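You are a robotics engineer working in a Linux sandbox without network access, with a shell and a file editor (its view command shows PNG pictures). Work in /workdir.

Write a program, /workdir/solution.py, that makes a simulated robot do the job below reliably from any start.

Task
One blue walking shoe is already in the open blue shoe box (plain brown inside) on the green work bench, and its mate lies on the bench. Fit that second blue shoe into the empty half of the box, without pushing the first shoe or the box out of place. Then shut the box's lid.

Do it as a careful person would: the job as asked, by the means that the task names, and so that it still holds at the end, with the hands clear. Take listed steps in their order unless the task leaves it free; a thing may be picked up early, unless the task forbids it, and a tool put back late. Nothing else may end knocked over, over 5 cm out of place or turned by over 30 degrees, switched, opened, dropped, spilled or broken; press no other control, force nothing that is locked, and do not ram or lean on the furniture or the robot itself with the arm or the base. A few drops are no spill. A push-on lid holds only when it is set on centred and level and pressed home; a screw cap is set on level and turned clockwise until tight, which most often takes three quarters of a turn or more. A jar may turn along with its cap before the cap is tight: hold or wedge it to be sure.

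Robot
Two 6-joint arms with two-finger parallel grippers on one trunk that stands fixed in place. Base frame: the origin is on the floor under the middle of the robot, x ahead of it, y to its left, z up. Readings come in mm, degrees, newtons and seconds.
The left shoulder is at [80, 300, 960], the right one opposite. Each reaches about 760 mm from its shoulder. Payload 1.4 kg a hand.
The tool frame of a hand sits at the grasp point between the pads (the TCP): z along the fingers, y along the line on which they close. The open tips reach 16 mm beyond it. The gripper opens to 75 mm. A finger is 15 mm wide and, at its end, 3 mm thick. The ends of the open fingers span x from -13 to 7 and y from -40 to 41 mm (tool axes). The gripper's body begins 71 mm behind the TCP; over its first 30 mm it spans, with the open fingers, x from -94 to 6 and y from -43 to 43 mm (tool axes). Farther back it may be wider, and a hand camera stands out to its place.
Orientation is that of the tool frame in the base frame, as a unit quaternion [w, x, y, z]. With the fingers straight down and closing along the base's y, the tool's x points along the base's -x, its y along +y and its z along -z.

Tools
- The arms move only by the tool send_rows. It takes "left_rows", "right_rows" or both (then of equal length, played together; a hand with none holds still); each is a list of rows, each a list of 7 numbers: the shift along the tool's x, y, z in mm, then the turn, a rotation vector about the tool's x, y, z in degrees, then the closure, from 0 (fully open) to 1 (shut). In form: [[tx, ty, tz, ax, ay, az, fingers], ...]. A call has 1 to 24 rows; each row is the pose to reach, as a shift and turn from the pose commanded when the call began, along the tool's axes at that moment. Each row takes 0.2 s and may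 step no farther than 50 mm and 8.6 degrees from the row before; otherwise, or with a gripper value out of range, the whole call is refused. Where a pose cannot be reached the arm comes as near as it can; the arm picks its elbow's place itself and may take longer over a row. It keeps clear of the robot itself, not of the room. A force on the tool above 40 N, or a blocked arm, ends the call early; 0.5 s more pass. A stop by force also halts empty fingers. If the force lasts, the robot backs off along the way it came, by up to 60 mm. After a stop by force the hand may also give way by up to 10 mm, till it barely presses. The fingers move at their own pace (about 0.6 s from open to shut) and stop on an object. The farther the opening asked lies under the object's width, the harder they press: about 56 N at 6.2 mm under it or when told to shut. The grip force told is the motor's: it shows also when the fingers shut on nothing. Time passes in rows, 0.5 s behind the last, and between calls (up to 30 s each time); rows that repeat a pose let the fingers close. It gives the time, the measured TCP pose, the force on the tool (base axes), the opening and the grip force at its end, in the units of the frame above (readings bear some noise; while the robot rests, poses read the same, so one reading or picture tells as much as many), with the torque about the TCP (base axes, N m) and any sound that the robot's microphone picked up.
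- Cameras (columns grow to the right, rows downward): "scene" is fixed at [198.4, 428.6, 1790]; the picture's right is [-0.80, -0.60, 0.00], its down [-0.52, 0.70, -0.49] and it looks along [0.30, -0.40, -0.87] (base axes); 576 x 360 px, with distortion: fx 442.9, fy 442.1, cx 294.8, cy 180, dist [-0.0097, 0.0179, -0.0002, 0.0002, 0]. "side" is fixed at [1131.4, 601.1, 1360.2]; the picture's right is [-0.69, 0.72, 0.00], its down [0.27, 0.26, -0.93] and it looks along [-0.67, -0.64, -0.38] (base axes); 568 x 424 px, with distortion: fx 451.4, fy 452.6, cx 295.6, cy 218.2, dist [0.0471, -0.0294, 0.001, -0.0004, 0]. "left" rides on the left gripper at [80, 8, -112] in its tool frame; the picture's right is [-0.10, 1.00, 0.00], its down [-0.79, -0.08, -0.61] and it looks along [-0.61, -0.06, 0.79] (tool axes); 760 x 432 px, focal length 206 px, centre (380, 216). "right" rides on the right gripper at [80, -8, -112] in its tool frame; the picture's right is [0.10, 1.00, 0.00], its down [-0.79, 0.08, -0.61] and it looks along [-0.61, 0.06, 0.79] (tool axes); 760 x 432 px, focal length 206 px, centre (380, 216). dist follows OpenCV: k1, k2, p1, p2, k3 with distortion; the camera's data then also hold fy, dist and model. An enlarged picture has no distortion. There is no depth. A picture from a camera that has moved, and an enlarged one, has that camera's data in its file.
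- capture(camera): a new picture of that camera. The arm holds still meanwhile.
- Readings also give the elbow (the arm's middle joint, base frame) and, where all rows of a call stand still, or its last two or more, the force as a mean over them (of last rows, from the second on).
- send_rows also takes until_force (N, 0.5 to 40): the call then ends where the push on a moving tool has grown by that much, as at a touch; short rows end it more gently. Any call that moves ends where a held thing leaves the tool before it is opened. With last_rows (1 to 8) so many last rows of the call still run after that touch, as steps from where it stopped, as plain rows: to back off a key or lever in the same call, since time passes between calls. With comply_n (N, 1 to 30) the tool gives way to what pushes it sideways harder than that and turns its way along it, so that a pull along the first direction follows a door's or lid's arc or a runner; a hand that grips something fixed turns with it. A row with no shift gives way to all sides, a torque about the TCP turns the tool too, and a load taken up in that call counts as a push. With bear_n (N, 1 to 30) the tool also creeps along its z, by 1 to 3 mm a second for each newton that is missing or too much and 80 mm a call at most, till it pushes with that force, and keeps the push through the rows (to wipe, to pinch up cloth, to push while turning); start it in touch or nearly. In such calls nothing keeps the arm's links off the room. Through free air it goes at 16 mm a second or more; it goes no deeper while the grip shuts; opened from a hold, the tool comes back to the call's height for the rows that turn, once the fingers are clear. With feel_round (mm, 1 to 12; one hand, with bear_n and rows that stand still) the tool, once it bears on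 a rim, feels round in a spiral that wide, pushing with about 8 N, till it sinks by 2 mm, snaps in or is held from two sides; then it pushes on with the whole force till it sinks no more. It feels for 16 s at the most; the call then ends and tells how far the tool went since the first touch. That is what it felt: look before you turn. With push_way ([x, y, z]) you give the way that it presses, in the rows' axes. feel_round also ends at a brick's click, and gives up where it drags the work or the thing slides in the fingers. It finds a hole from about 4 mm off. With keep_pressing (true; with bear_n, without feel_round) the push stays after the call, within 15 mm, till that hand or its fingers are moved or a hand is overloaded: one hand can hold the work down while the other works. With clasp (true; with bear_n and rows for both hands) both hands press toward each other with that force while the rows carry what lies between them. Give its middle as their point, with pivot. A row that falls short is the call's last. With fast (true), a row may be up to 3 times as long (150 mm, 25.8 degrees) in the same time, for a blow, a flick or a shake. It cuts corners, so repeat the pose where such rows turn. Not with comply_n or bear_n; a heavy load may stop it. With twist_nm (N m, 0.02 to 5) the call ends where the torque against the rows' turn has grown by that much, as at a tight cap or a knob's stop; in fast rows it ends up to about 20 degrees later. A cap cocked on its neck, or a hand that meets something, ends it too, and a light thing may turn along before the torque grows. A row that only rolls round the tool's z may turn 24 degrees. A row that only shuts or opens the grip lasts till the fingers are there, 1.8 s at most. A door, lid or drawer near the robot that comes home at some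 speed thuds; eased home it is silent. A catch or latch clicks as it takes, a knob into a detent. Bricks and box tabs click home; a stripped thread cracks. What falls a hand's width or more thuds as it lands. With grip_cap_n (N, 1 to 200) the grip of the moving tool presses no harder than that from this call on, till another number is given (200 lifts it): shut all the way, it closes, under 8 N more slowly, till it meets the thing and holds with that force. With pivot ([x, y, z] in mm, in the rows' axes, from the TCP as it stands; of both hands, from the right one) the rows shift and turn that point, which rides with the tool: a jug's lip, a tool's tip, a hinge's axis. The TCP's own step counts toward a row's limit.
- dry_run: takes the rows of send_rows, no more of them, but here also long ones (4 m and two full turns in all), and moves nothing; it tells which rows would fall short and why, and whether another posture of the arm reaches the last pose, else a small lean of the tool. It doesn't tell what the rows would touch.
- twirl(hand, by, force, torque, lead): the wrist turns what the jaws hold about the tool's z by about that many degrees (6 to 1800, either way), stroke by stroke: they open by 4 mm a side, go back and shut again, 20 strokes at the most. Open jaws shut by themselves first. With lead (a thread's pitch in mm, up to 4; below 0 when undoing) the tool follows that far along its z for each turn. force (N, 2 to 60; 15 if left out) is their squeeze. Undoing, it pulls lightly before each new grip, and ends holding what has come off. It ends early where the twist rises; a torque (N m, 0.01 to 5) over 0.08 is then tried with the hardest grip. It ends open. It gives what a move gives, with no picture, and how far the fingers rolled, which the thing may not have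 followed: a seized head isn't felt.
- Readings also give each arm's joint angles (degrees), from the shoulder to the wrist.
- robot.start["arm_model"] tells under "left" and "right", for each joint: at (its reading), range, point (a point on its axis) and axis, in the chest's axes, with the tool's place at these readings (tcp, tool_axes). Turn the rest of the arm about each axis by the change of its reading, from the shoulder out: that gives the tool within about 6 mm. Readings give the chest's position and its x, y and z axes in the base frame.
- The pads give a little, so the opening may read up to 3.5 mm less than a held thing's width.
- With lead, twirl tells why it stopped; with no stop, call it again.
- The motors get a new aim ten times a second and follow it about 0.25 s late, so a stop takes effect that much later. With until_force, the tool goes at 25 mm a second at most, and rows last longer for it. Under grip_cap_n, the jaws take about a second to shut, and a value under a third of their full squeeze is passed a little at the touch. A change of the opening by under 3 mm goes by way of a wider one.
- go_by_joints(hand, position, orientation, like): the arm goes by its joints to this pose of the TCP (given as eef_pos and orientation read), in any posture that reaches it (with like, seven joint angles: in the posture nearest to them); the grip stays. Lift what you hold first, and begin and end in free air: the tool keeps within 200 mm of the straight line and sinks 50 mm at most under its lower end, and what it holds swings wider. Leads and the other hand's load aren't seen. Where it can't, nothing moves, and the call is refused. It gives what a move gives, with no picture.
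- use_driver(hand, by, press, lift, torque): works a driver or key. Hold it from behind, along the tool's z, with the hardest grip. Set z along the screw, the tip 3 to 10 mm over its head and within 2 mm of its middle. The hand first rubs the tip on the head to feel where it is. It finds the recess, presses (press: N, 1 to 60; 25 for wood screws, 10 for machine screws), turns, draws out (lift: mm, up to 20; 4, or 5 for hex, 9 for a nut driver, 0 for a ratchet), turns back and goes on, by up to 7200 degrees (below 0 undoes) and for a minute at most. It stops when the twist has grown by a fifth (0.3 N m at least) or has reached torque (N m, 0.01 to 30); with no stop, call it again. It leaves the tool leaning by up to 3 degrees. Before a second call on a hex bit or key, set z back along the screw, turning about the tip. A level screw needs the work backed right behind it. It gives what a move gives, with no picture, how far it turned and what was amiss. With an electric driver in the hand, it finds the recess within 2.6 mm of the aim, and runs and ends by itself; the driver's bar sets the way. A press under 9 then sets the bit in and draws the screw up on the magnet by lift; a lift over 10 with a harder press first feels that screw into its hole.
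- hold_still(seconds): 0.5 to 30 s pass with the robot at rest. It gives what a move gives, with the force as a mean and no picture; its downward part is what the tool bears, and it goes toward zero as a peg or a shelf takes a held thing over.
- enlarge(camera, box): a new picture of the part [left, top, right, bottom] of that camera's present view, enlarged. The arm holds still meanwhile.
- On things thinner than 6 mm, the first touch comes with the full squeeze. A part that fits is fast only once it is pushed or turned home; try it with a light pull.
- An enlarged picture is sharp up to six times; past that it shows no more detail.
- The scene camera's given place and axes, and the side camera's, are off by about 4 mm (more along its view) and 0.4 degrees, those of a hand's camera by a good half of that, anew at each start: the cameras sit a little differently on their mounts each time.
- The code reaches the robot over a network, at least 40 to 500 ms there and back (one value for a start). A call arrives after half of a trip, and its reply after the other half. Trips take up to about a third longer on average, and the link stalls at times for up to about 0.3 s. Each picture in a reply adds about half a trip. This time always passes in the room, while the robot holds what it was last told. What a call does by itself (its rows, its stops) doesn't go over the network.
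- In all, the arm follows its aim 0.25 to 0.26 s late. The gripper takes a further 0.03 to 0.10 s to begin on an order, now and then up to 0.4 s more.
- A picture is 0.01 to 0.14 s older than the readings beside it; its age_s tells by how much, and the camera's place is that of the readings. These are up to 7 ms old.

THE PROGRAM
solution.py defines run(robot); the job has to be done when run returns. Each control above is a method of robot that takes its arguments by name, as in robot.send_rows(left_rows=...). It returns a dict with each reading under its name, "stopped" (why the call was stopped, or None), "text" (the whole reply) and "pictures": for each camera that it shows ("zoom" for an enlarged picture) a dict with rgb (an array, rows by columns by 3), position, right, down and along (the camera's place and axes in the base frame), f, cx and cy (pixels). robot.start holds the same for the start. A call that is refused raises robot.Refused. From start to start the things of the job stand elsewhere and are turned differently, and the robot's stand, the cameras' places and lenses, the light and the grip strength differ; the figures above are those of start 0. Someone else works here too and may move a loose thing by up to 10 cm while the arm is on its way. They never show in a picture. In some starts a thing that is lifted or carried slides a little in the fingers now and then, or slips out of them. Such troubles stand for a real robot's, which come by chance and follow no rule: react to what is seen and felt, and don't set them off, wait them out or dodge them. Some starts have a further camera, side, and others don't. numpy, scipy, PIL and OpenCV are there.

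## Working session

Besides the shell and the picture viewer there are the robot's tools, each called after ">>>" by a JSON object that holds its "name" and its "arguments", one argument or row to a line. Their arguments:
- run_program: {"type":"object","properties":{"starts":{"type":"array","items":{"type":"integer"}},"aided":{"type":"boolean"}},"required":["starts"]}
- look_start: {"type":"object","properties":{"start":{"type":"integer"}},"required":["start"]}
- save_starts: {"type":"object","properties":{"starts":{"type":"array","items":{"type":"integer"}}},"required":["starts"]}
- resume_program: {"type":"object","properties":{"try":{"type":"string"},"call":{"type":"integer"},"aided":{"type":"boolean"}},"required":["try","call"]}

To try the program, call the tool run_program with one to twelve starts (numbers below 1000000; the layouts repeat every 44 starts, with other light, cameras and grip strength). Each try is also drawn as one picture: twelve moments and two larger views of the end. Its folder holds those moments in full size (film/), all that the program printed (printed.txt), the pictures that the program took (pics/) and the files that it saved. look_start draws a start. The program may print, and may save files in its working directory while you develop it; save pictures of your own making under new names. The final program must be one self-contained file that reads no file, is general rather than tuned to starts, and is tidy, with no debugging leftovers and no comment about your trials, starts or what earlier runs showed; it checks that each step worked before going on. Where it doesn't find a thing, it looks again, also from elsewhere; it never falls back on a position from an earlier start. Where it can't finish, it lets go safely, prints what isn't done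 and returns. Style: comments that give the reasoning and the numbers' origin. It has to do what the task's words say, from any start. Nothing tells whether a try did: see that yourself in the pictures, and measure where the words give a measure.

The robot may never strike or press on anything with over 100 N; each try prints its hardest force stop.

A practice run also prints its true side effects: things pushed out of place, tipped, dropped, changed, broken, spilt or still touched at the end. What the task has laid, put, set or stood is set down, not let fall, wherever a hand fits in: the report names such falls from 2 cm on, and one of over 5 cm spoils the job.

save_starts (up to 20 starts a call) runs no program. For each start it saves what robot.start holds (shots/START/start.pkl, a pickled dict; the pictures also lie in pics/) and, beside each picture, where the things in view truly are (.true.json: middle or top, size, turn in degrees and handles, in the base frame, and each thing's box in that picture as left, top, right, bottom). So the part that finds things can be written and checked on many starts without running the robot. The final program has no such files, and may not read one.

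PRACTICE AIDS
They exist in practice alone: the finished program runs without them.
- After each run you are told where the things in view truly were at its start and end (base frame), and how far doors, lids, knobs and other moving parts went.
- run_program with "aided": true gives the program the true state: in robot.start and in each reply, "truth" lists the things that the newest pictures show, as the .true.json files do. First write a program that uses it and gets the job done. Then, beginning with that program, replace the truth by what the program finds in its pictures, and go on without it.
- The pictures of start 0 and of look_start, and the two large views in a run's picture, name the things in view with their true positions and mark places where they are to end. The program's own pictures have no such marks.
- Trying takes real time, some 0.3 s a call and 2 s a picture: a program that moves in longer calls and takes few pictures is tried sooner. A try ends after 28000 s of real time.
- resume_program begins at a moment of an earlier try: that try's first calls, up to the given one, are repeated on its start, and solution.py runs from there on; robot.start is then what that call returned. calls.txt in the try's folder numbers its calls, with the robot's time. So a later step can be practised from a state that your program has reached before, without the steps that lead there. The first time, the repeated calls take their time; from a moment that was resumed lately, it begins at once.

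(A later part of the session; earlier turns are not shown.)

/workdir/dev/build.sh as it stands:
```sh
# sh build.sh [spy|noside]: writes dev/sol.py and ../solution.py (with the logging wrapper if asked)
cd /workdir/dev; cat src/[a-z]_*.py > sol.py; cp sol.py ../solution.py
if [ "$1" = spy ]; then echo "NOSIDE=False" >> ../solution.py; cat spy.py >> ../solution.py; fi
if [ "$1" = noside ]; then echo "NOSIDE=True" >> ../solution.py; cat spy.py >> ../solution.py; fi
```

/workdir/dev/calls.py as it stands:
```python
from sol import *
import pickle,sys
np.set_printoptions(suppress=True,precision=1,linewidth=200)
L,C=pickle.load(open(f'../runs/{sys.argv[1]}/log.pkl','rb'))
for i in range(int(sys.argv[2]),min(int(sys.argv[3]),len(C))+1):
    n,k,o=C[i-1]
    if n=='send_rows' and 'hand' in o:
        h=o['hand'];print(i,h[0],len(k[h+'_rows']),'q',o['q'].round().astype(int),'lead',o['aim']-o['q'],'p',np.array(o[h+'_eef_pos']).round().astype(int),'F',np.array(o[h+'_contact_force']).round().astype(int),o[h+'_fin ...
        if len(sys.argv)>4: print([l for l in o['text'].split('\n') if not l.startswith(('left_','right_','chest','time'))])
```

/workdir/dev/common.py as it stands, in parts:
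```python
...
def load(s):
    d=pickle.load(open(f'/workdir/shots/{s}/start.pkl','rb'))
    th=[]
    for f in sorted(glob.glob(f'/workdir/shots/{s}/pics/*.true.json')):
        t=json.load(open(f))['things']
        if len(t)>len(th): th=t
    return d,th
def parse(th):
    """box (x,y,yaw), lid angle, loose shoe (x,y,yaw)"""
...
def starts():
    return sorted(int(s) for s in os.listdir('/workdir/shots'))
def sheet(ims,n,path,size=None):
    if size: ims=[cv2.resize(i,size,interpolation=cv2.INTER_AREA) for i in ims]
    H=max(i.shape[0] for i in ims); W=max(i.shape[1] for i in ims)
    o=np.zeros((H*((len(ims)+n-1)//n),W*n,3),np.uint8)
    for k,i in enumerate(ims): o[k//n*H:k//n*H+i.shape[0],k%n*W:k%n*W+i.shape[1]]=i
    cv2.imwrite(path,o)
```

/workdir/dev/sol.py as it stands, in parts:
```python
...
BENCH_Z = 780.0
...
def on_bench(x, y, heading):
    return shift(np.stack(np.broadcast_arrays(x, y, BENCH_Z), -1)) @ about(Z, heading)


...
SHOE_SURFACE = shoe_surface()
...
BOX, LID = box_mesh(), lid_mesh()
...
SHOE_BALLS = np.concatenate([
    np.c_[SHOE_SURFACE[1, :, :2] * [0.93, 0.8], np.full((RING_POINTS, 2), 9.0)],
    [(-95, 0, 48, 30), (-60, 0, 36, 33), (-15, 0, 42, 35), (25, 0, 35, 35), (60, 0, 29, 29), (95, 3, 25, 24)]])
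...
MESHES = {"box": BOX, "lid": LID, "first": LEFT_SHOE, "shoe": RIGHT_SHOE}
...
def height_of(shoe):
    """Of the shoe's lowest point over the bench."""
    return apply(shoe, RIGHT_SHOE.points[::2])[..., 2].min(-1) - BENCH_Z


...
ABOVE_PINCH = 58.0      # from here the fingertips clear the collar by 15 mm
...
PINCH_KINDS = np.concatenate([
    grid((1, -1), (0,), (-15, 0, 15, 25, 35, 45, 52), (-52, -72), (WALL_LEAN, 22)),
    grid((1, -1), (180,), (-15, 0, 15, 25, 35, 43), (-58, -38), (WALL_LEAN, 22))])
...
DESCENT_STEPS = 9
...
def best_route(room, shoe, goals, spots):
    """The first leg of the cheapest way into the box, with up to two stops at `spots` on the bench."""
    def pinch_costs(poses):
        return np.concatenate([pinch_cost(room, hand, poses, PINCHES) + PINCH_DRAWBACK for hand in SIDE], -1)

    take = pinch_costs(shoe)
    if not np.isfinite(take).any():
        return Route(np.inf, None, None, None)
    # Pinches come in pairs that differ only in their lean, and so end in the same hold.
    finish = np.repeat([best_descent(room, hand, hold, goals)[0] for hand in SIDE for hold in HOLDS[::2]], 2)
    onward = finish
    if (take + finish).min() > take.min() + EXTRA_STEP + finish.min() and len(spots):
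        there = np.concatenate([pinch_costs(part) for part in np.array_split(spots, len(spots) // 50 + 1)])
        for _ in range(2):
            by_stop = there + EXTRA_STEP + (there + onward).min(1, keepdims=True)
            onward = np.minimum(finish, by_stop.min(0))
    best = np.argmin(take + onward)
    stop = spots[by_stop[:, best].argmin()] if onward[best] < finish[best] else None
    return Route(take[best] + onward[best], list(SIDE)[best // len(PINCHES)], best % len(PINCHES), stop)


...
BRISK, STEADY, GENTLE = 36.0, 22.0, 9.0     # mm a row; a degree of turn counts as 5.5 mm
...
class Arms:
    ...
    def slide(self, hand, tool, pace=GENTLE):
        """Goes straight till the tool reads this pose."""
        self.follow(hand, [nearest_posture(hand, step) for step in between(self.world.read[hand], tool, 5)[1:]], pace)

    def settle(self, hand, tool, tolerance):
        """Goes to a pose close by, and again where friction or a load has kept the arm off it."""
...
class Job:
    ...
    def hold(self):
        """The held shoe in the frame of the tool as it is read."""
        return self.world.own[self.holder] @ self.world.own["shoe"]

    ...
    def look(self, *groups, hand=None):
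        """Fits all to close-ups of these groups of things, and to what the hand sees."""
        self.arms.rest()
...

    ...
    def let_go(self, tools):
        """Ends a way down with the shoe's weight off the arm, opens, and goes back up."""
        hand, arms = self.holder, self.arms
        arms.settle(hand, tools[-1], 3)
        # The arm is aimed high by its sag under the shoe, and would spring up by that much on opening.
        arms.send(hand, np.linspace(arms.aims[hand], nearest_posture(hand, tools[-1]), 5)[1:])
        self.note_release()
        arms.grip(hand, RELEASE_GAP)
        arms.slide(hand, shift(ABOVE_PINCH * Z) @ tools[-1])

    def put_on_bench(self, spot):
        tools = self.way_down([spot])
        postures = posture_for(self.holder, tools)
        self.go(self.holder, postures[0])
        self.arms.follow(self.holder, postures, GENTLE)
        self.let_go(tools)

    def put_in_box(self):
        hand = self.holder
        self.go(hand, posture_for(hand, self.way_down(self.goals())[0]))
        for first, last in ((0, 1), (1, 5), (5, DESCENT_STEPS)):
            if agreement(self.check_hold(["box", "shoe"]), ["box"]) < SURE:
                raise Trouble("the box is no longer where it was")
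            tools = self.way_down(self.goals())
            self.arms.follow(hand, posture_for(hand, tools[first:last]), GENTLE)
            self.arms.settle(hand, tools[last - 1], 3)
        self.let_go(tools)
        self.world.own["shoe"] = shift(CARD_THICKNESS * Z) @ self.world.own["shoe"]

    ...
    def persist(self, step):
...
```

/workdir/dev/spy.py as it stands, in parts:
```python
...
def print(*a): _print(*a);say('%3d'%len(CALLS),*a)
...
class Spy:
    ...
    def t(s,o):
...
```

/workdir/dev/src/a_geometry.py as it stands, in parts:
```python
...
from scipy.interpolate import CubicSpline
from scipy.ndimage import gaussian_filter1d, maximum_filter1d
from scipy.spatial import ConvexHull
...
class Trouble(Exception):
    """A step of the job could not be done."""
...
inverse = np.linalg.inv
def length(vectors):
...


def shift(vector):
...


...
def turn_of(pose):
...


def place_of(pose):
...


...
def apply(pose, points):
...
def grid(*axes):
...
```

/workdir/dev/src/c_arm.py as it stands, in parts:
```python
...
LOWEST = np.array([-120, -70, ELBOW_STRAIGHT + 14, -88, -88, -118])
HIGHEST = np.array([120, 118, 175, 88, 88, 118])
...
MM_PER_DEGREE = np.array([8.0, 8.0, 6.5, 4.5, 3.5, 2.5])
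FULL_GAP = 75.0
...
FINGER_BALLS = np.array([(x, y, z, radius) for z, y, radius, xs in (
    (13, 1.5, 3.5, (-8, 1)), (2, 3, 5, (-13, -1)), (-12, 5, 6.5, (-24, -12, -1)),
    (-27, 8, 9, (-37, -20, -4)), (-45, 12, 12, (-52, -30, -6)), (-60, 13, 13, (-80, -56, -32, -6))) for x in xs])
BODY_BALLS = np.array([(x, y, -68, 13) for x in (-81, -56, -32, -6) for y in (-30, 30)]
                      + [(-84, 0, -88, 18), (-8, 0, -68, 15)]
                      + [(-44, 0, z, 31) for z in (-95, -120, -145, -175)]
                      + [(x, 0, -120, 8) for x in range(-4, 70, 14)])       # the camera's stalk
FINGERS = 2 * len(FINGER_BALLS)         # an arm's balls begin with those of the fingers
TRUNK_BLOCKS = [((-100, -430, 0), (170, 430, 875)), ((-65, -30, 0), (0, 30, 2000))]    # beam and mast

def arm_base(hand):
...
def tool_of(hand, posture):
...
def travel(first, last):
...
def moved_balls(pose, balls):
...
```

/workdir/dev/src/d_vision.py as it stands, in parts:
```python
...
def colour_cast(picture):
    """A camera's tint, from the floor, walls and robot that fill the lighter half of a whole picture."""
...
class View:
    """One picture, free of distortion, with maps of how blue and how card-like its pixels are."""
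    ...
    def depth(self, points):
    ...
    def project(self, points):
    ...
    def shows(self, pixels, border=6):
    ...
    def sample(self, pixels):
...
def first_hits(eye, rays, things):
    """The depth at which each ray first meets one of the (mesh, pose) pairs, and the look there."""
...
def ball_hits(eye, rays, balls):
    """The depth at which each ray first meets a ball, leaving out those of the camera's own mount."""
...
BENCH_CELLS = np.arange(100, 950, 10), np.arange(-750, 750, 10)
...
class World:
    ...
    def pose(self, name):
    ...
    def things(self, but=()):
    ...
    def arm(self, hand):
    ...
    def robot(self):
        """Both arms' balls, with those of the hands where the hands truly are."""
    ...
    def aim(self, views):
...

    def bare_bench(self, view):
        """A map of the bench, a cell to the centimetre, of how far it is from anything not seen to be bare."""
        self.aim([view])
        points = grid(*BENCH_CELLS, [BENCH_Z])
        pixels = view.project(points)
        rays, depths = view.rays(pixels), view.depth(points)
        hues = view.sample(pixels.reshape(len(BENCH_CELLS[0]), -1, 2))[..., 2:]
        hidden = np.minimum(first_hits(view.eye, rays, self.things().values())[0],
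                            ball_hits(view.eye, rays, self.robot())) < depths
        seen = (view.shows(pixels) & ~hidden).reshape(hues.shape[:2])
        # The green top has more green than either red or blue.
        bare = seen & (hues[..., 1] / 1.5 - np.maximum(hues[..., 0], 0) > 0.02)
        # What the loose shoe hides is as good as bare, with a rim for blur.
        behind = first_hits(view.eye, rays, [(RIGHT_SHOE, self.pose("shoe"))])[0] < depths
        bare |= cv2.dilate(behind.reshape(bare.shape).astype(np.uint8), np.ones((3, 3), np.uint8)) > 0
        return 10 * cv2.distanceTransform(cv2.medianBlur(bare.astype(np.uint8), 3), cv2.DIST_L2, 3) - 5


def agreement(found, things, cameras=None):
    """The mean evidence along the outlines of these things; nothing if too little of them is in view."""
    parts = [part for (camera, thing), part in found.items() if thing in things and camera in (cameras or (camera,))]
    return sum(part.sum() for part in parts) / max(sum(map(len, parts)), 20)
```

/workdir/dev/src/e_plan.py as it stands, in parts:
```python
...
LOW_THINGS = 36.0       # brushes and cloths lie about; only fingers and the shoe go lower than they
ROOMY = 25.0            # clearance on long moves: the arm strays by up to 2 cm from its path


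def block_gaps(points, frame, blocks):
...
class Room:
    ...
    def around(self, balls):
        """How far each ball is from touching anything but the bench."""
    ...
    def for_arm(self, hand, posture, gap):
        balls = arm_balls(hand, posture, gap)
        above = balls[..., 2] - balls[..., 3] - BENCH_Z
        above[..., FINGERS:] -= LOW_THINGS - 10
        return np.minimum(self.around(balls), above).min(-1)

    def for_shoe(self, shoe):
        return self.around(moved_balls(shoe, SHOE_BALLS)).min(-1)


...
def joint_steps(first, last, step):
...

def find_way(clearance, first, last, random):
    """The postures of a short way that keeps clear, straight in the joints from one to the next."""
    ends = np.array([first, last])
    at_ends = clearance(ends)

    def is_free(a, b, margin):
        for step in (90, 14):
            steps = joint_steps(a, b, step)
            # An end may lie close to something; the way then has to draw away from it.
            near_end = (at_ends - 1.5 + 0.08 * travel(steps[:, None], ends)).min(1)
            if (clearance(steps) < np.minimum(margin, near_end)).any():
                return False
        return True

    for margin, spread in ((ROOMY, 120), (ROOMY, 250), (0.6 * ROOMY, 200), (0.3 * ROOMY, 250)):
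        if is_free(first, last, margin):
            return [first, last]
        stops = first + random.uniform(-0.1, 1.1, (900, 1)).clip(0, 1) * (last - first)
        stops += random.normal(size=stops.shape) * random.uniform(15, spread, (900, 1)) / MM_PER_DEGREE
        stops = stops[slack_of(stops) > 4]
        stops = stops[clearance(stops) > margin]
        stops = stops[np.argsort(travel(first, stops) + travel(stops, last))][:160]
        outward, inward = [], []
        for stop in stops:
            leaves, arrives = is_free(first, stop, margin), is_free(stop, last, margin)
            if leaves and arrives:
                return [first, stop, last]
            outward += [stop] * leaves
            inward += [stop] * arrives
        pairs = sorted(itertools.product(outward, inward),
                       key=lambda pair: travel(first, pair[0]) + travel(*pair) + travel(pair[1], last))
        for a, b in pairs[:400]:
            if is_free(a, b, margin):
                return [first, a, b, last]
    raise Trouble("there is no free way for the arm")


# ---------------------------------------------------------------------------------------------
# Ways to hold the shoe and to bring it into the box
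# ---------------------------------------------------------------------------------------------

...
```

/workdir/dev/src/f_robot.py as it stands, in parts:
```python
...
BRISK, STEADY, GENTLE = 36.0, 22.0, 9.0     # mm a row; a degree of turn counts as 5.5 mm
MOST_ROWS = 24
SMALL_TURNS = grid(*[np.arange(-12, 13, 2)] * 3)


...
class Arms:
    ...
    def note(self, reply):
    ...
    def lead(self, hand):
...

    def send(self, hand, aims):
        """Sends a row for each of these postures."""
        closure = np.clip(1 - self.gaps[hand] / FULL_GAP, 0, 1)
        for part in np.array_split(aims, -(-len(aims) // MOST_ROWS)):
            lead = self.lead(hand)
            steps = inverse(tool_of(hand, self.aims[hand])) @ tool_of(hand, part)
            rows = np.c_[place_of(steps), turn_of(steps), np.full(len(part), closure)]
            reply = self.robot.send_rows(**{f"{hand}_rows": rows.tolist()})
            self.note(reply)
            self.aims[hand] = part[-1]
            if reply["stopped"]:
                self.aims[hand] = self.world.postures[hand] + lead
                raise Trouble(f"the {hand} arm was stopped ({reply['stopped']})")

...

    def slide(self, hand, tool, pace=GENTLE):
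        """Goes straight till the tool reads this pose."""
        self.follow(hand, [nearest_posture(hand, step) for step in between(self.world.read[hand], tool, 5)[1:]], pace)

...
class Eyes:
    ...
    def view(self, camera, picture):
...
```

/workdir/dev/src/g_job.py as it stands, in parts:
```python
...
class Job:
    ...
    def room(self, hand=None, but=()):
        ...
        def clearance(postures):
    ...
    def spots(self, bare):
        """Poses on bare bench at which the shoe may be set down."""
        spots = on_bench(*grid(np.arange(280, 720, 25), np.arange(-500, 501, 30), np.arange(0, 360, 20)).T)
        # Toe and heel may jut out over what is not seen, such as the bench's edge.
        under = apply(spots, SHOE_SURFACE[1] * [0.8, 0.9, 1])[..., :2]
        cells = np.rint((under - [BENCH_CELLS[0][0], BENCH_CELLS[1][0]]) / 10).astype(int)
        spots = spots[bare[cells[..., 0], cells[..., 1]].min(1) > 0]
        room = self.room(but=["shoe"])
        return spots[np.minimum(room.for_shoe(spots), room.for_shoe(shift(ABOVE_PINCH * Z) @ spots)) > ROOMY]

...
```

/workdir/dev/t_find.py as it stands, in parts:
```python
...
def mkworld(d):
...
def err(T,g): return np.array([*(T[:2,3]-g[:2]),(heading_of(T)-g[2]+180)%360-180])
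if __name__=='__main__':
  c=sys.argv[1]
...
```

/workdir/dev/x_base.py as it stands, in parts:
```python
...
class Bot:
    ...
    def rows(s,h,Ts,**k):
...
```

View /tmp/v.png

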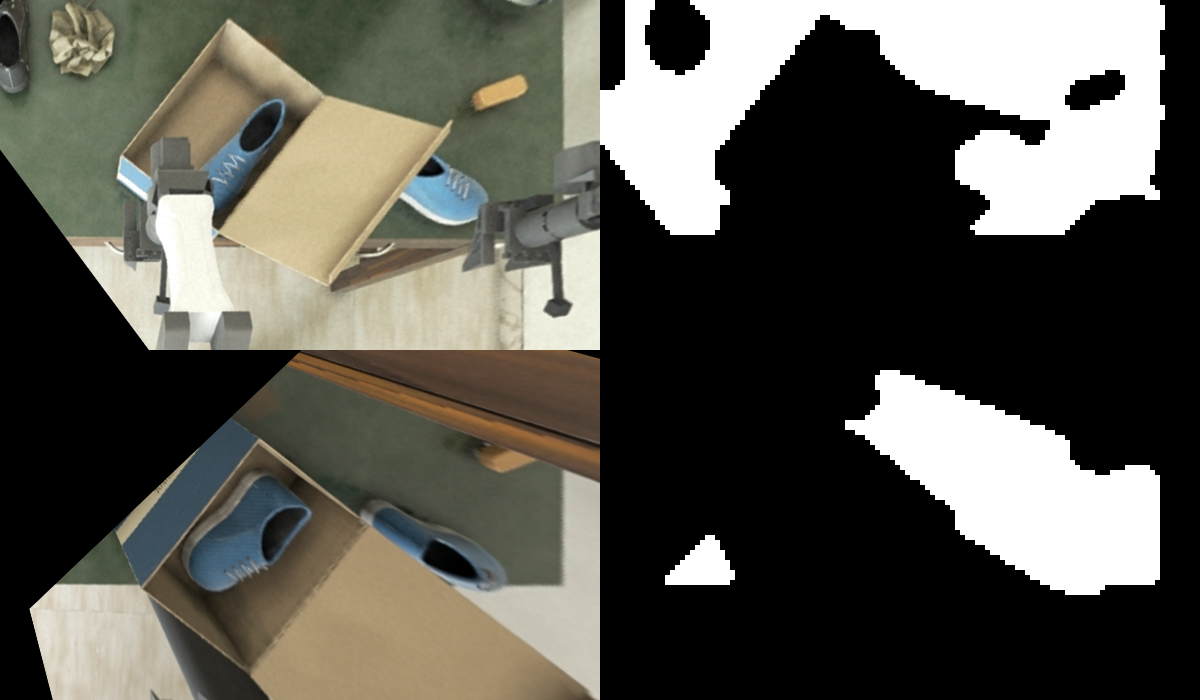

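```bash
cd /workdir/dev; python3 - <<'E'
s=open('src/d_vision.py').read()
a=s.index('    def bare_bench');b=s.index('def agreement')
s=s[:a]+'''    def bare_bench(self, view):
        """A map of where the bench's top is bare, a cell to the square centimetre."""
        self.aim([view])
        points, shape = grid(*BENCH_CELLS, [BENCH_Z]), (len(BENCH_CELLS[0]), len(BENCH_CELLS[1]))
        pixels = view.project(points)
        rays = view.rays(pixels)
        nearest = np.minimum(first_hits(view.eye, rays, self.things().values())[0], ball_hits(view.eye, rays, self.robot()))
        hidden = binary_dilation(((nearest < view.depth(points)) | ~view.shows(pixels)).reshape(shape), iterations=2)
        blue_red, green_red = np.moveaxis(view.sample(pixels.reshape(*shape, 2))[..., 2:4] / [1, 1.5], -1, 0)
        green = median_filter(green_red - np.maximum(blue_red, 0), 3) > 0.025
        # The top is convex, so it goes on behind the work wherever there is green all round.
        known = np.argwhere(binary_opening(green & ~hidden, np.ones((4, 4))))
        feet = [apply(self.pose("box"), BOX.points), apply(self.pose("shoe"), 0.7 * SHOE_SURFACE[0])]
        hull = cv2.convexHull(np.concatenate([known, *map(bench_cell, feet)])[:, ::-1].astype(np.int32))
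        return (green | hidden) & (cv2.fillConvexPoly(np.zeros(shape, np.uint8), hull, 1) > 0)


def bench_cell(points):
    return np.rint((points[..., :2] - [BENCH_CELLS[0][0], BENCH_CELLS[1][0]]) / 10).astype(int)


'''+s[b:]
open('src/d_vision.py','w').write(s)
s=open('src/a_geometry.py').read()
s=s.replace("import gaussian_filter1d, maximum_filter1d","import binary_dilation, binary_opening, gaussian_filter1d, maximum_filter1d, median_filter")
open('src/a_geometry.py','w').write(s)

s=open('src/e_plan.py').read()
a=s.index('def find_way');b=s.index('# ----',a)
s=s[:a]+'''def find_way(clearance, first, last, random):
    """The postures of a short way that keeps clear: trees of ways grow from both ends till they meet."""
    ends = np.array([first, last])
    at_ends = clearance(ends)
    low, high = np.maximum(ends.min(0) - 50, LOWEST + 3), np.minimum(ends.max(0) + 50, HIGHEST - 3)

    def blocked(steps):
        # An end may lie close to something; the way then has to draw away from it.
        near_end = (at_ends - 1.5 + 0.08 * travel(steps[:, None], ends)).min(1)
        return clearance(steps) < np.minimum(margin, near_end)

    def grow(tree, target):
        way = tree[travel(np.array([way[-1] for way in tree]), target).argmin()]
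        steps = joint_steps(way[-1], target, WAY_STEP)
        free = np.argmax(np.r_[blocked(steps), True])
        tree.append(np.concatenate([way, steps[1:free if free == len(steps) else free * 3 // 4]]))
        return tree[-1][-1]

    def straightened(way):
        for _ in range(250):
            start, end = np.sort(random.integers(-3, len(way) + 3, 2).clip(0, len(way) - 1))
            piece = way[start:end + 1]
            piece = np.where(random.random(6) < 0.6, np.linspace(piece[0], piece[-1], len(piece)), piece)
            if not blocked(piece).any():
                way[start:end + 1] = piece
        return way

    for margin in (1.4 * ROOMY, 0.9 * ROOMY, 0.4 * ROOMY):
        if not blocked(joint_steps(first, last, WAY_STEP)).any():
            return ends
        trees = [[ends[:1]], [ends[1:]]]
        for count in range(700):
            one, other = trees[count % 2], trees[1 - count % 2]
            # Every other target lies close to the tree, so that it finds its way out of a tight corner.
            target = random.uniform(low, high)
            if count % 4 > 1:
                target = (one[random.integers(len(one))][-1] + random.normal(0, 60, 6) / MM_PER_DEGREE).clip(low, high)
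            reached = grow(one, target)
            if np.allclose(grow(other, reached), reached):
                return straightened(np.concatenate([trees[0][-1], trees[1][-1][::-1]]))
    raise Trouble("there is no free way for the arm")


'''+s[b:]
s=s.replace('''from its path
''','''from its path
WAY_STEP = 14.0         # ways are checked at steps of this much travel
''',1)
s=s.replace('''        return np.minimum(self.around(balls), above).min(-1)
''','''        # Folded up, the hand and its camera come near the arm's own foot and upper arm.
        foot = moved_balls(shift(np.broadcast_to(arm_base(hand), np.shape(posture)[:-1] + (3,))), FOOT_BALLS)
        near, far = np.concatenate([foot, balls[..., -3:, :]], -2)[..., None, :], balls[..., None, FINGERS:HAND, :]
        folded = (length(near[..., :3] - far[..., :3]) - near[..., 3] - far[..., 3]).min((-1, -2))
        return np.minimum(np.minimum(self.around(balls), above).min(-1), folded)
''')
s=s.replace('''        return self.around(moved_balls(shoe, SHOE_BALLS)).min(-1)
''','''        balls = moved_balls(shoe, SHOE_BALLS)
        return np.minimum(self.around(balls), balls[..., 0] - balls[..., 3] - SHOULDERS_FRONT).min(-1)
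''')
open('src/e_plan.py','w').write(s)
s=open('src/c_arm.py').read()
s=s.replace('''FINGERS = 2 * len(FINGER_BALLS)         # an arm's balls begin with those of the fingers
''','''FINGERS = 2 * len(FINGER_BALLS)         # an arm's balls begin with so many for the fingers,
HAND = FINGERS + len(BODY_BALLS) + 1    # and with so many for the whole hand and its camera
FOOT_BALLS = np.array([(0, 0, -60, 42), (15, 0, 0, 48)])        # about arm_base
SHOULDERS_FRONT = 170.0
''')
open('src/c_arm.py','w').write(s)

s=open('src/f_robot.py').read()
a=s.index('    def send');b=s.index('    def slide')
s=s[:a]+'''    def rows(self, hand, aims):
        steps = inverse(tool_of(hand, self.aims[hand])) @ tool_of(hand, aims)
        closure = np.full(len(aims), np.clip(1 - self.gaps[hand] / FULL_GAP, 0, 1))
        return {f"{hand}_rows": np.c_[place_of(steps), turn_of(steps), closure].tolist()}

    def send(self, hand, aims):
        """Sends a row for each of these postures."""
        for part in np.array_split(aims, -(-len(aims) // MOST_ROWS)):
            reply = self.robot.send_rows(**self.rows(hand, part))
            self.note(reply)
            self.aims[hand] = part[-1]
            if reply["stopped"] or np.abs(self.lead(hand)).max() > MOST_LEAD:
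                self.aims[hand] = self.world.postures[hand]
                raise Trouble(f"the {hand} arm did not get there ({reply['stopped'] or 'it fell short'})")

    def follow(self, hand, postures, pace):
        """Goes through these postures, straight in the joints, at an even pace of the tool."""
        corners = np.array([self.world.postures[hand], *postures]) + self.lead(hand)
        fine = np.concatenate([joint_steps(a, b, 4) for a, b in zip(corners, corners[1:])])
        tools = tool_of(hand, fine)
        steps = inverse(tools[:-1]) @ tools[1:]
        along = np.r_[0, np.cumsum(np.maximum(length(place_of(steps)), 5.5 * length(turn_of(steps))))]
        marks = np.linspace(0, along[-1], int(along[-1] / pace) + 2)[1:]
        self.send(hand, np.stack([np.interp(marks, along, joint) for joint in fine.T], 1))

'''+s[b:]
s=s.replace("MOST_ROWS = 24\n","MOST_ROWS = 24\nMOST_LEAD = 10.0                            # degrees; friction and the shoe's weight make half of that\n")
open('src/f_robot.py','w').write(s)
s=open('src/g_job.py').read()
a=s.index('        under = apply(spots');b=s.index('        room = self.room(but=["shoe"])\n        return spots')
s=s[:a]+'''        cells = bench_cell(apply(spots, SHOE_SURFACE[1] * [0.85, 1, 1]))
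        spots = spots[bare[cells[..., 0], cells[..., 1]].all(1)]
'''+s[b:]
open('src/g_job.py','w').write(s)
E
sh build.sh spy
python3 - <<'E'
from t_find import *
ims=[]
for s in starts():
    d,th=load(s); b,l,g=parse(th); w=mkworld(d);p=d['pictures']['scene']; w.read['scene']=shift(p['position'])
    v=View('scene',p,colour_cast(p),w.read['scene']);w.own['box']=on_bench(*b);w.lid_angle=l;w.own['shoe']=on_bench(*g)
    pts=grid(np.arange(942.5,195,-5),np.arange(742.5,-755,-5),[780]);px=v.project(pts).reshape(150,300,2).astype(np.float32)
    im=cv2.remap(np.ascontiguousarray(p['rgb'][...,::-1]),px,None,cv2.INTER_LINEAR)
    m=cv2.resize(w.bare_bench(v)[10:][::-1,::-1].astype(np.uint8),(300,150),interpolation=0)>0;im[m,2]=200;ims.append(im)
sheet(ims,5,'/tmp/v.png')
E
python3 calls.py 008_start3 21 60
```

```text
21 r 7 q [ 37  25 116  11 -39  57] lead [-0.3  0.6  0.4 -0.6  0.  -0.1] p [ 436 -112  834] F [-2 -2  3] 38.1 
22 r 5 q [ 37  25 116  12 -39  56] lead [-0.2  0.5  0.5 -0.8  0.1  0.1] p [ 436 -112  833] F [ 0 -1  2] 5.2 
23 r 7 q [ 37  20 113  23 -38  57] lead [-0.3 -1.1 -1.1 -0.5 -1.  -0.1] p [ 426 -116  870] F [-2 -1 -4] 5.2 
24 r 3 q [ 37  18 111  24 -39  57] lead [-0.1 -1.3 -0.9 -1.  -1.6 -0.3] p [ 435 -113  890] F [ 3  1 -3] 5.2 
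30 r 17 q [ 28  52  51  24  25 -49] lead [-0.3  0.7 -3.1 -1.7  1.1 -0.8] p [614  47 962] F [-9 -4 -3] 5.2 
35 r 2 q [ 28  55  45  25  27 -50] lead [-0.2 -0.6 -0.1 -3.4  1.1 -0.4] p [625  57 968] F [-9 -5 -3] 5.2 
40 r 8 q [ 28  59  48  22  27 -50] lead [-0.3 -0.4 -0.7 -2.6  0.6 -0.3] p [622  54 904] F [-9 -5 -2] 5.2 
45 r 8 q [ 28  66  46  22  27 -49] lead [-0.2  0.3 -1.5 -1.9  0.4 -0.3] p [622  49 843] F [-9 -4  0] 5.2 
46 r 1 q [ 28  67  45  23  27 -49] lead [-0.2  0.5 -1.4 -1.6  0.3 -0.4] p [622  50 842] F [-10  -5  -1] 5.2 
47 r 1 q [ 28  67  44  23  27 -49] lead [-0.1  0.2 -0.5 -2.   0.  -0.3] p [623  50 842] F [-14  -6   0] 5.2 
48 r 1 q [ 28  67  44  23  27 -49] lead [-0.2 -0.   0.5 -2.4 -0.1 -0.3] p [622  50 842] F [-8 -4  1] 5.2 
49 r 1 q [ 28  67  45  23  27 -49] lead [-0.1  0.1  0.5 -2.  -0.3 -0.3] p [623  49 842] F [6 3 2] 5.2 
50 r 1 q [ 28  67  46  22  27 -49] lead [-0.1  0.4  0.2 -1.4 -0.5 -0.3] p [622  50 842] F [8 5 3] 5.2 
51 r 1 q [ 28  67  45  23  27 -49] lead [-0.1  0.6  0.1 -0.9 -0.6 -0.2] p [623  49 842] F [2 2 0] 5.2 
52 r 1 q [ 28  67  45  23  27 -49] lead [-0.1  0.6  0.4 -0.8 -0.7 -0.1] p [622  50 841] F [-12  -6   1] 5.2 
53 r 4 q [ 28  67  45  23  27 -49] lead [-0.   0.2 -0.1  0.4 -0.2  0.2] p [622  50 842] F [-3 -2  0] 5.2 
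54 r 5 q [ 28  67  45  22  27 -49] lead [-0.1  0.3 -0.2  0.6 -0.1  0.1] p [622  50 842] F [-2 -1 -1] 24.5 
55 r 7 q [ 28  66  36  34  27 -49] lead [-0.1 -0.5 -1.6  1.4 -0.1 -0.1] p [618  48 881] F [7 2 0] 24.5 
57 r 12 q [-55 -13 101  66   0   0] lead [-0.4  0.2 -0.2  0.2 -0.1  0.1] p [ 216 -521 1051] F [ 2 -2  4] 24.5 
```

View /tmp/v.png

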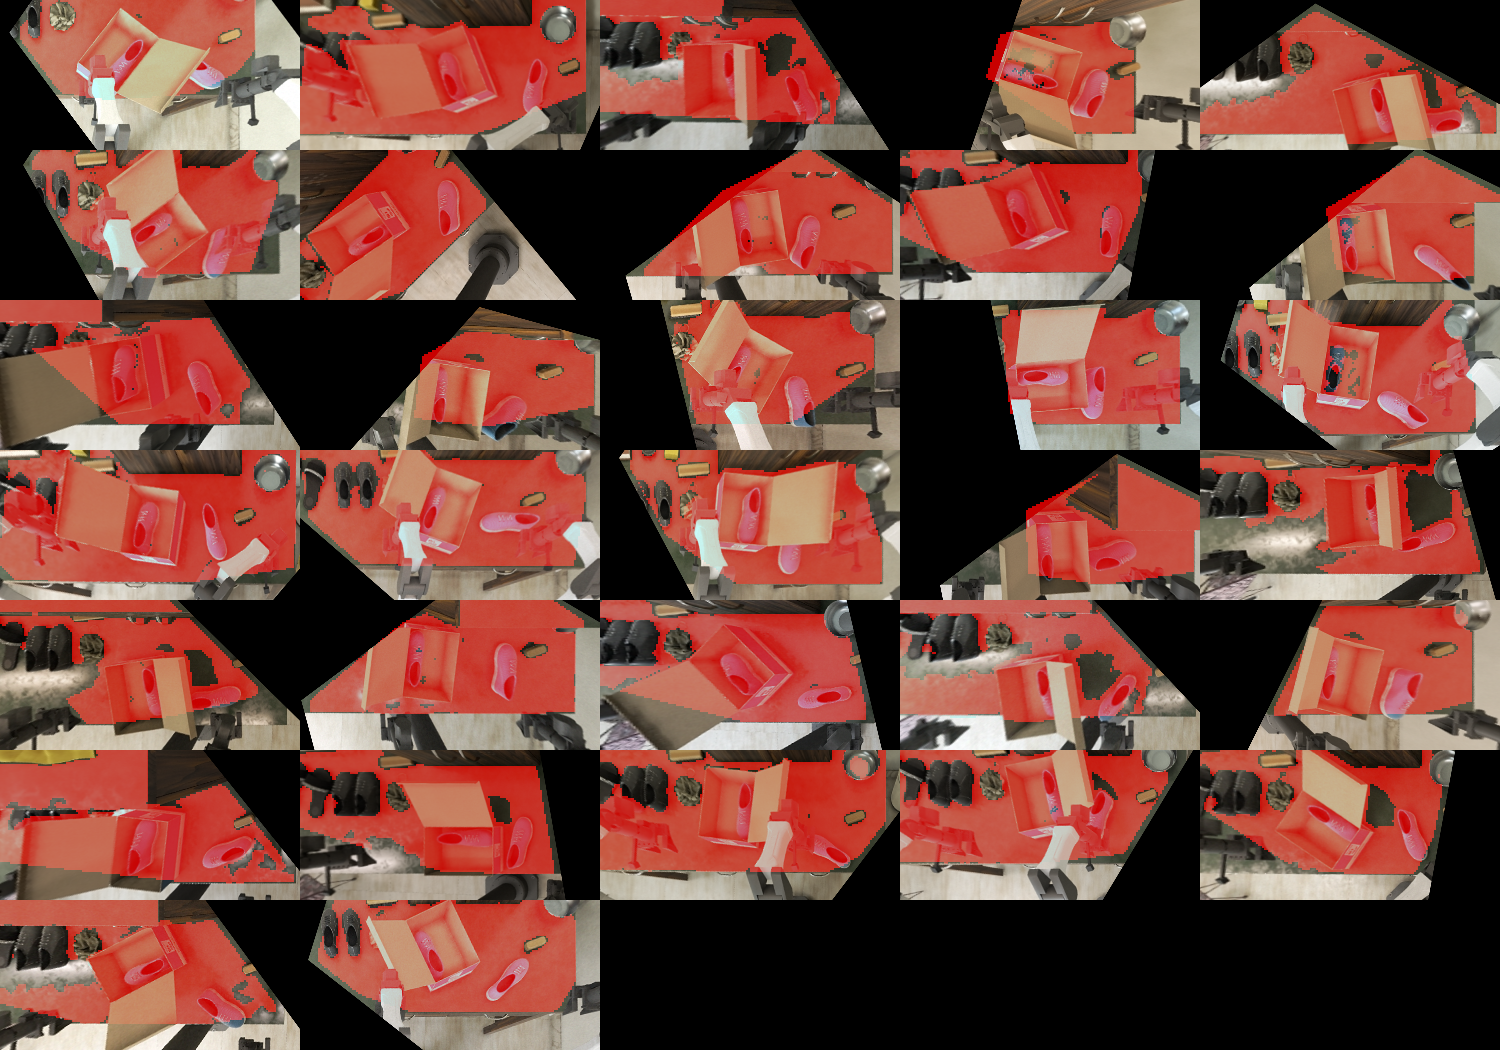

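```bash
cd /workdir/dev; python3 - <<'E'
s=open('src/e_plan.py').read()
s=s.replace('''        for _ in range(2):
            by_stop''','''        there += length(place_of(spots) - place_of(shoe))[:, None] / 1500
        for _ in range(2):
            by_stop''')
open('src/e_plan.py','w').write(s)
s=open('src/g_job.py').read()
s=s.replace('''        arms.settle(hand, tools[-1], 3)
''','''        arms.settle(hand, tools[-2], 3)
        arms.slide(hand, tools[-1], GENTLE / 2)
''').replace('''        arms.slide(hand, shift(ABOVE_PINCH * Z) @ tools[-1])
''','''        over = shift(ABOVE_PINCH * Z) @ self.world.read[hand]
        arms.slide(hand, over)
        arms.settle(hand, over, 6)
''').replace("self.arms.follow(self.holder, postures, GENTLE)","self.arms.follow(self.holder, postures[:-1], GENTLE)").replace("(5, DESCENT_STEPS))","(5, DESCENT_STEPS - 1))")
open('src/g_job.py','w').write(s)
E
sh build.sh spy
cat > sim.py <<'E'
"""Kinematic dry test of the whole job with perfect vision."""
import sol
from sol import *
from common import *
from t_find import mkworld
import sys,time
np.set_printoptions(suppress=True,precision=0,linewidth=200)
class R:
    class Refused(Exception): pass
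def sim(d,b,l,g,edge,verbose=False):
    r=R();r.start=d;J=Job(r);w=J.world;w.own['box']=on_bench(*b);w.lid_angle=l;w.own['first']=shift([3,53,4]);w.own['shoe']=on_bench(*g);ev=[];top=[0]
    def send(hand,aims):
        J.arms.aims[hand]=w.postures[hand]=aims[-1];w.read[hand]=tool_of(hand,aims[-1]);w.gaps[hand]=max(J.arms.gaps[hand],4.5)
        if J.holder: top[0]=max(top[0],height_of(tool_of(hand,aims)@J.hold()).max())
        if verbose and len(aims)>9: print(hand,len(aims),*aims[::max(1,len(aims)//4)])
    J.arms.send=send;J.arms.rest=lambda *a:None
    J.look=lambda *a,**k:{('scene',n):np.ones(50) for n in MESHES}
    J.eyes.whole=lambda c:[None];J.eyes.close_ups=lambda *a:[None]
    P=grid(*BENCH_CELLS,[0]);w.bare_bench=lambda v:(((P-edge[0])@edge[1]>15)&(P[:,1]>-500)).reshape(len(BENCH_CELLS[0]),-1)
    w.find_lid=lambda *a:ev.append('lid') or J.look()
    for n in('take','put_on_bench','put_in_box'):
        def f(*a,n=n,o=getattr(J,n)): ev.append(a[0][0]+str(PINCH_KINDS[a[1]].astype(int).tolist()).replace(' ','') if n=='take' else n[7:]);return o(*a)
        setattr(J,n,f)
    sol.print=lambda s:ev.append('!'+s[18:]);sol.ROUNDS=5;t=time.time()
    try: J.persist(J.box_the_shoe);J.persist(J.shut_the_lid);ev.append('OK')
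    except Trouble as e: ev.append('FAIL '+str(e))
    return ' '.join(ev)+' top %.0f %.0fs'%(top[0],time.time()-t)
def edge_of(s,b,g):
    dr=([t for f in glob.glob(f'/workdir/shots/{s}/pics/*.true.json') for t in json.load(open(f))['things'] if 'drawer' in t['name']]+[dict(handles=[[min(b[0]-200,g[0]-110),0,0]],axis=[-1,0,0])])[0]
    return np.array(dr['handles'][0]),-np.array(dr['axis'])
if __name__=='__main__':
  for s in (list(map(int,sys.argv[1:])) or starts()):
    d,th=load(s); b,l,g=parse(th);print(s,sim(d,b,l,g,edge_of(s,b,g),len(sys.argv)==2),flush=True)
E
export OMP_NUM_THREADS=1 OPENBLAS_NUM_THREADS=1; python3 sim.py 6 | head -4; python3 sim.py $(seq 0 15) > /tmp/a.txt 2>&1 & python3 sim.py $(seq 16 31) > /tmp/b.txt 2>&1; wait; cat /tmp/a.txt /tmp/b.txt
```

```text
right 12 [ -5. -48. 158.  28.  -1. -18.] [-19. -38. 142.  36.  -0. -13.] [-32. -28. 127.  47.  -0.  -8.] [-46. -18. 112.  58.  -0.  -3.]
left 35 [ -5. -48. 164.  27.   1.  18.] [-19. -42. 163.  12. -24.  40.] [-26. -51. 149.   6. -17.  15.] [ 10. -35. 127.  30.  -8.   6.] [ 46. -17. 107.  58.  -2.   1.]
right 20 [-49.  -8. 100.  63.  -2.   1.] [-23.   9.  89.  52.  -8.   5.] [ -2.  22.  80.  43. -14.   9.] [ 17.  35.  72.  35. -19.  12.]
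right 20 [ 34.  41.  75.  29. -29.  24.] [ 15.  29.  81.  37. -23.  19.] [ -7.  17.  87.  45. -16.  13.] [-31.   2.  95.  55.  -8.   6.]
0 lid r[1,180,25,-58,22] bench l[-1,0,45,-72,7] box lid OK top 370 13s
1 r[-1,180,43,-58,7] box lid OK top 131 6s
2 r[1,180,15,-38,7] bench r[-1,0,45,-72,7] box lid OK top 301 17s
3 r[1,0,45,-72,7] box lid OK top 144 7s
4 lid r[1,180,15,-38,7] box lid OK top 369 13s
5 r[1,180,15,-58,7] box lid OK top 144 6s
6 r[-1,0,45,-72,7] bench l[-1,0,35,-72,7] box lid OK top 268 16s
7 r[1,0,35,-72,7] box lid OK top 143 5s
8 r[1,0,35,-72,7] box lid OK top 144 5s
9 r[1,0,15,-72,7] box lid OK top 149 5s
10 r[1,0,35,-72,7] box lid OK top 146 5s
11 r[1,0,25,-72,7] box lid OK top 159 5s
12 r[1,0,45,-72,7] box lid OK top 142 5s
13 r[1,180,35,-38,7] box lid OK top 144 4s
14 r[1,0,35,-72,7] box lid OK top 165 5s
15 r[-1,180,43,-58,7] box lid OK top 146 6s
16 r[-1,180,43,-38,22] box lid OK top 141 9s
17 lid r[1,180,15,-38,7] bench l[-1,0,45,-72,7] box lid OK top 380 26s
18 r[1,0,15,-72,7] box lid OK top 144 6s
19 lid r[-1,0,25,-52,7] box lid OK top 162 7s
20 lid r[1,180,43,-58,7] box lid OK top 399 11s
21 r[1,0,25,-52,7] bench l[1,0,35,-72,7] box lid OK top 150 8s
22 r[-1,180,43,-38,7] box lid OK top 149 7s
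23 r[1,180,35,-58,7] box lid OK top 270 9s
24 r[-1,180,43,-38,7] box lid OK top 143 6s
25 r[-1,180,25,-58,7] box lid OK top 145 6s
26 r[-1,0,45,-72,7] box lid OK top 197 6s
27 r[-1,0,45,-72,7] box lid OK top 282 6s
28 lid r[1,180,43,-58,7] bench l[-1,0,45,-72,7] box lid OK top 374 11s
29 r[1,180,43,-38,7] box lid OK top 189 6s
30 r[-1,180,43,-38,7] bench l[-1,0,45,-72,7] box lid OK top 281 20s
31 r[1,0,45,-72,7] box lid OK top 146 5s
```

>>> {"name": "run_program", "arguments": {
  "starts": [0,2,4,6,17],
  "aided": true
}}

```text
start 0: the program ran to its end; ended at 683 s after 273 calls; force stops 0; side effects: walker r on the floor; picture: runs/009_start0/film.png
truly, at the start (base frame, mm): walking shoe middle [576.0, -236.0, 819.0], turned -118.0 degrees; blue shoe box top [645.0, 181.0, 783.0], turned 142.0 degrees; blue shoe box lid middle [514.0, 14.0, 948.0], turned to 150.0 degrees (shut 0.0, open 150.0); walking shoe middle [610.0, 141.0, 823.0], turned 142.0 degrees; blue shoe box middle [645.0, 181.0, 833.0], turned 142.0 degrees; middle bench drawer middle [656.0, 320.0, 662.0], slid to 0.0 (shut 0.0, open 330.0); right bench drawer middle [656.0, -187.0, 662.0], slid to 0.0 (shut 0.0, open 330.0); sole brush middle [754.0, -380.0, 797.0], turned -70.0 degrees
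truly, at the end (base frame, mm): walking shoe middle [229.0, -503.0, 39.0], turned 55.0 degrees; blue shoe box top [645.0, 181.0, 783.0], turned 142.0 degrees; blue shoe box lid middle [565.0, 78.0, 1004.0], turned to 100.0 degrees (shut 0.0, open 150.0)
truly, parts that move: blue shoe box lid turns from 0 (shut) to 150 (open) degrees: 150 at the start, 100 to 150 on the way, 100 at the end; middle bench drawer slides from 0 (shut) to 330 (open) mm: 0 at the start, 0 to 0 on the way, 0 at the end; right bench drawer slides from 0 (shut) to 330 (open) mm: 0 at the start, 0 to 0 on the way, 0 at the end
Looking again, as the shoe is no longer where it was.
Looking again, as the shoe slipped out of the fingers.
Looking again, as the right arm did not get there (stopped in row 11 (right hand): the held thing left the tool; the commanded pose is now the measured one).
Looking again, as the shoe is nowhere to be seen.
Looking again, as the shoe is nowhere to be seen.
Looking again, as the shoe is nowhere to be seen.
Looking again, as the shoe is nowhere to be seen.
Looking again, as the shoe is nowhere to be seen.
Not done, as it did not work in several tries: the second shoe is not in the box and the lid is not shut.

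start 2: the program ran to its end; ended at 252 s after 137 calls; force stops 0; side effects: none; picture: runs/009_start2/film.png
truly, at the start (base frame, mm): walking shoe middle [483.0, -281.0, 819.0], turned -161.0 degrees; blue shoe box top [586.0, 78.0, 783.0], turned -177.0 degrees; blue shoe box lid middle [596.0, -134.0, 948.0], turned to 150.0 degrees (shut 0.0, open 150.0); right bench drawer middle [506.0, -287.0, 662.0], slid to 0.0 (shut 0.0, open 330.0); middle bench drawer middle [506.0, 220.0, 662.0], slid to 0.0 (shut 0.0, open 330.0); sole brush middle [596.0, -480.0, 797.0], turned -70.0 degrees; blue shoe box middle [586.0, 78.0, 833.0], turned -177.0 degrees; olive duster middle [706.0, 334.0, 793.0], its own corners [[768.0, 396.0, 781.0], [649.0, 375.0, 782.0], [649.0, 305.0, 782.0], [770.0, 299.0, 782.0]], 36% lying open; walking shoe middle [585.0, 25.0, 823.0], turned -177.0 degrees; school shoe middle [721.0, 475.0, 815.0], turned 4.0 degrees; tie of the olive duster middle [805.0, 330.0, 782.0]; school shoe middle [719.0, 585.0, 815.0], turned 4.0 degrees
truly, at the end (base frame, mm): walking shoe middle [579.0, 125.0, 823.0], turned 3.0 degrees; blue shoe box lid middle [586.0, 85.0, 887.0], turned to -0.0 degrees (shut 0.0, open 150.0); sole brush middle [596.0, -480.0, 797.0], turned -70.0 degrees
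truly, parts that move: blue shoe box lid turns from 0 (shut) to 150 (open) degrees: 150 at the start, -0 to 150 on the way, -0 at the end; right bench drawer slides from 0 (shut) to 330 (open) mm: 0 at the start, 0 to 0 on the way, 0 at the end; middle bench drawer slides from 0 (shut) to 330 (open) mm: 0 at the start, 0 to 0 on the way, 0 at the end; right small cupboard door turns from 0 (shut) to 112 (open) degrees: 0 at the start, 0 to 0 on the way, 0 at the end; left small cupboard door turns from 0 (shut) to 112 (open) degrees: 0 at the start, 0 to 0 on the way, 0 at the end
Done: both shoes are in the box, and its lid is shut.

start 4: the program ran to its end; ended at 159 s after 101 calls; force stops 0; side effects: none; picture: runs/009_start4/film.png
truly, at the start (base frame, mm): walking shoe middle [346.0, -435.0, 819.0], turned 101.0 degrees; blue shoe box lid middle [465.0, -334.0, 948.0], turned to 150.0 degrees (shut 0.0, open 150.0); sole brush middle [504.0, -580.0, 797.0], turned -70.0 degrees; walking shoe middle [422.0, -180.0, 823.0], turned -166.0 degrees; olive duster middle [656.0, 234.0, 793.0], its own corners [[718.0, 296.0, 781.0], [599.0, 275.0, 782.0], [599.0, 205.0, 782.0], [720.0, 199.0, 782.0]], 36% lying open; blue shoe box middle [412.0, -128.0, 833.0], turned -166.0 degrees; right bench drawer middle [456.0, -387.0, 662.0], slid to 0.0 (shut 0.0, open 330.0); middle bench drawer middle [456.0, 120.0, 662.0], slid to 0.0 (shut 0.0, open 330.0); school shoe middle [671.0, 375.0, 815.0], turned 4.0 degrees
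truly, at the end (base frame, mm): blue shoe box lid middle [410.0, -121.0, 887.0], turned to -0.0 degrees (shut 0.0, open 150.0); sole brush middle [504.0, -580.0, 797.0], turned -70.0 degrees
truly, parts that move: blue shoe box lid turns from 0 (shut) to 150 (open) degrees: 150 at the start, -0 to 150 on the way, -0 at the end; right bench drawer slides from 0 (shut) to 330 (open) mm: 0 at the start, 0 to 0 on the way, 0 at the end; middle bench drawer slides from 0 (shut) to 330 (open) mm: 0 at the start, 0 to 0 on the way, 0 at the end; right small cupboard door turns from 0 (shut) to 112 (open) degrees: 0 at the start, 0 to 0 on the way, 0 at the end; left small cupboard door turns from 0 (shut) to 112 (open) degrees: 0 at the start, 0 to 0 on the way, 0 at the end
Done: both shoes are in the box, and its lid is shut.

start 6: the program ran to its end; ended at 201 s after 117 calls; force stops 0; side effects: none; picture: runs/009_start6/film.png
truly, at the start (base frame, mm): walking shoe middle [675.0, -19.0, 819.0], turned 5.0 degrees; blue shoe box top [569.0, 368.0, 783.0], turned 125.0 degrees; blue shoe box lid middle [400.0, 251.0, 959.0], turned to 143.3 degrees (shut 0.0, open 150.0); middle bench drawer middle [273.0, 443.0, 662.0], slid to 0.0 (shut 0.0, open 330.0); walking shoe middle [523.0, 340.0, 823.0], turned 125.0 degrees; blue shoe box middle [569.0, 368.0, 833.0], turned 125.0 degrees; olive duster middle [334.0, 665.0, 793.0], its own corners [[334.0, 752.0, 781.0], [265.0, 653.0, 782.0], [314.0, 603.0, 782.0], [404.0, 685.0, 782.0]], 36% lying open
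truly, at the end (base frame, mm): blue shoe box lid middle [574.0, 372.0, 887.0], turned to -0.0 degrees (shut 0.0, open 150.0); olive duster middle [334.0, 665.0, 793.0], its own corners [[334.0, 752.0, 781.0], [265.0, 653.0, 782.0], [314.0, 603.0, 782.0], [404.0, 685.0, 782.0]], 36% lying open; school shoe middle [244.0, 775.0, 815.0], turned 49.0 degrees; middle bench drawer middle [273.0, 443.0, 662.0], slid to 0.0 (shut 0.0, open 330.0); tie of the olive duster middle [406.0, 732.0, 782.0]; school shoe middle [166.0, 851.0, 815.0], turned 49.0 degrees; dark shoe brush middle [460.0, 785.0, 799.0], turned -39.0 degrees; left small cupboard door middle [647.0, 589.0, 1002.0], turned to 0.0 degrees (shut 0.0, open 112.0); blue shoe box middle [569.0, 368.0, 833.0], turned 125.0 degrees
truly, parts that move: blue shoe box lid turns from 0 (shut) to 150 (open) degrees: 143.3 at the start, -0 to 150 on the way, -0 at the end; middle bench drawer slides from 0 (shut) to 330 (open) mm: 0 at the start, 0 to 0 on the way, 0 at the end; left small cupboard door turns from 0 (shut) to 112 (open) degrees: 0 at the start, 0 to 0 on the way, 0 at the end; right bench drawer slides from 0 (shut) to 330 (open) mm: 0 at the start, 0 to 0 on the way, 0 at the end; right small cupboard door turns from 0 (shut) to 112 (open) degrees: 0 at the start, 0 to 0 on the way, 0 at the end
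Done: both shoes are in the box, and its lid is shut.

start 17: the program ran to its end; ended at 426 s after 266 calls; force stops 0; side effects: none; picture: runs/009_start17/film.png
truly, at the start (base frame, mm): walking shoe middle [450.0, -194.0, 819.0], turned 177.0 degrees; blue shoe box top [600.0, 62.0, 783.0], turned 175.0 degrees; blue shoe box lid middle [581.0, -150.0, 948.0], turned to 150.0 degrees (shut 0.0, open 150.0); right bench drawer middle [456.0, -337.0, 662.0], slid to 0.0 (shut 0.0, open 330.0); sole brush middle [600.0, -403.0, 797.0], turned -70.0 degrees; olive duster middle [656.0, 284.0, 793.0], its own corners [[718.0, 346.0, 781.0], [599.0, 325.0, 782.0], [599.0, 255.0, 782.0], [720.0, 249.0, 782.0]], 36% lying open; school shoe middle [671.0, 425.0, 815.0], turned 4.0 degrees; blue shoe box middle [600.0, 62.0, 833.0], turned 175.0 degrees; walking shoe middle [592.0, 10.0, 823.0], turned 175.0 degrees; tie of the olive duster middle [755.0, 280.0, 782.0]; school shoe middle [669.0, 535.0, 815.0], turned 4.0 degrees; dark shoe brush middle [830.0, 280.0, 799.0], turned -84.0 degrees; right small cupboard door middle [824.0, -269.0, 1002.0], turned to 0.0 degrees (shut 0.0, open 112.0)
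truly, at the end (base frame, mm): walking shoe middle [608.0, 113.0, 823.0], turned -4.0 degrees; blue shoe box lid middle [601.0, 69.0, 887.0], turned to -0.0 degrees (shut 0.0, open 150.0)
truly, parts that move: blue shoe box lid turns from 0 (shut) to 150 (open) degrees: 150 at the start, -0 to 150 on the way, -0 at the end; right bench drawer slides from 0 (shut) to 330 (open) mm: 0 at the start, 0 to 0 on the way, 0 at the end; right small cupboard door turns from 0 (shut) to 112 (open) degrees: 0 at the start, 0 to 0 on the way, 0 at the end; left small cupboard door turns from 0 (shut) to 112 (open) degrees: 0 at the start, 0 to 0 on the way, 0 at the end; middle bench drawer slides from 0 (shut) to 330 (open) mm: 0 at the start, 0 to 0 on the way, 0 at the end
Not done, as it did not work in several tries: the lid is not shut.
```

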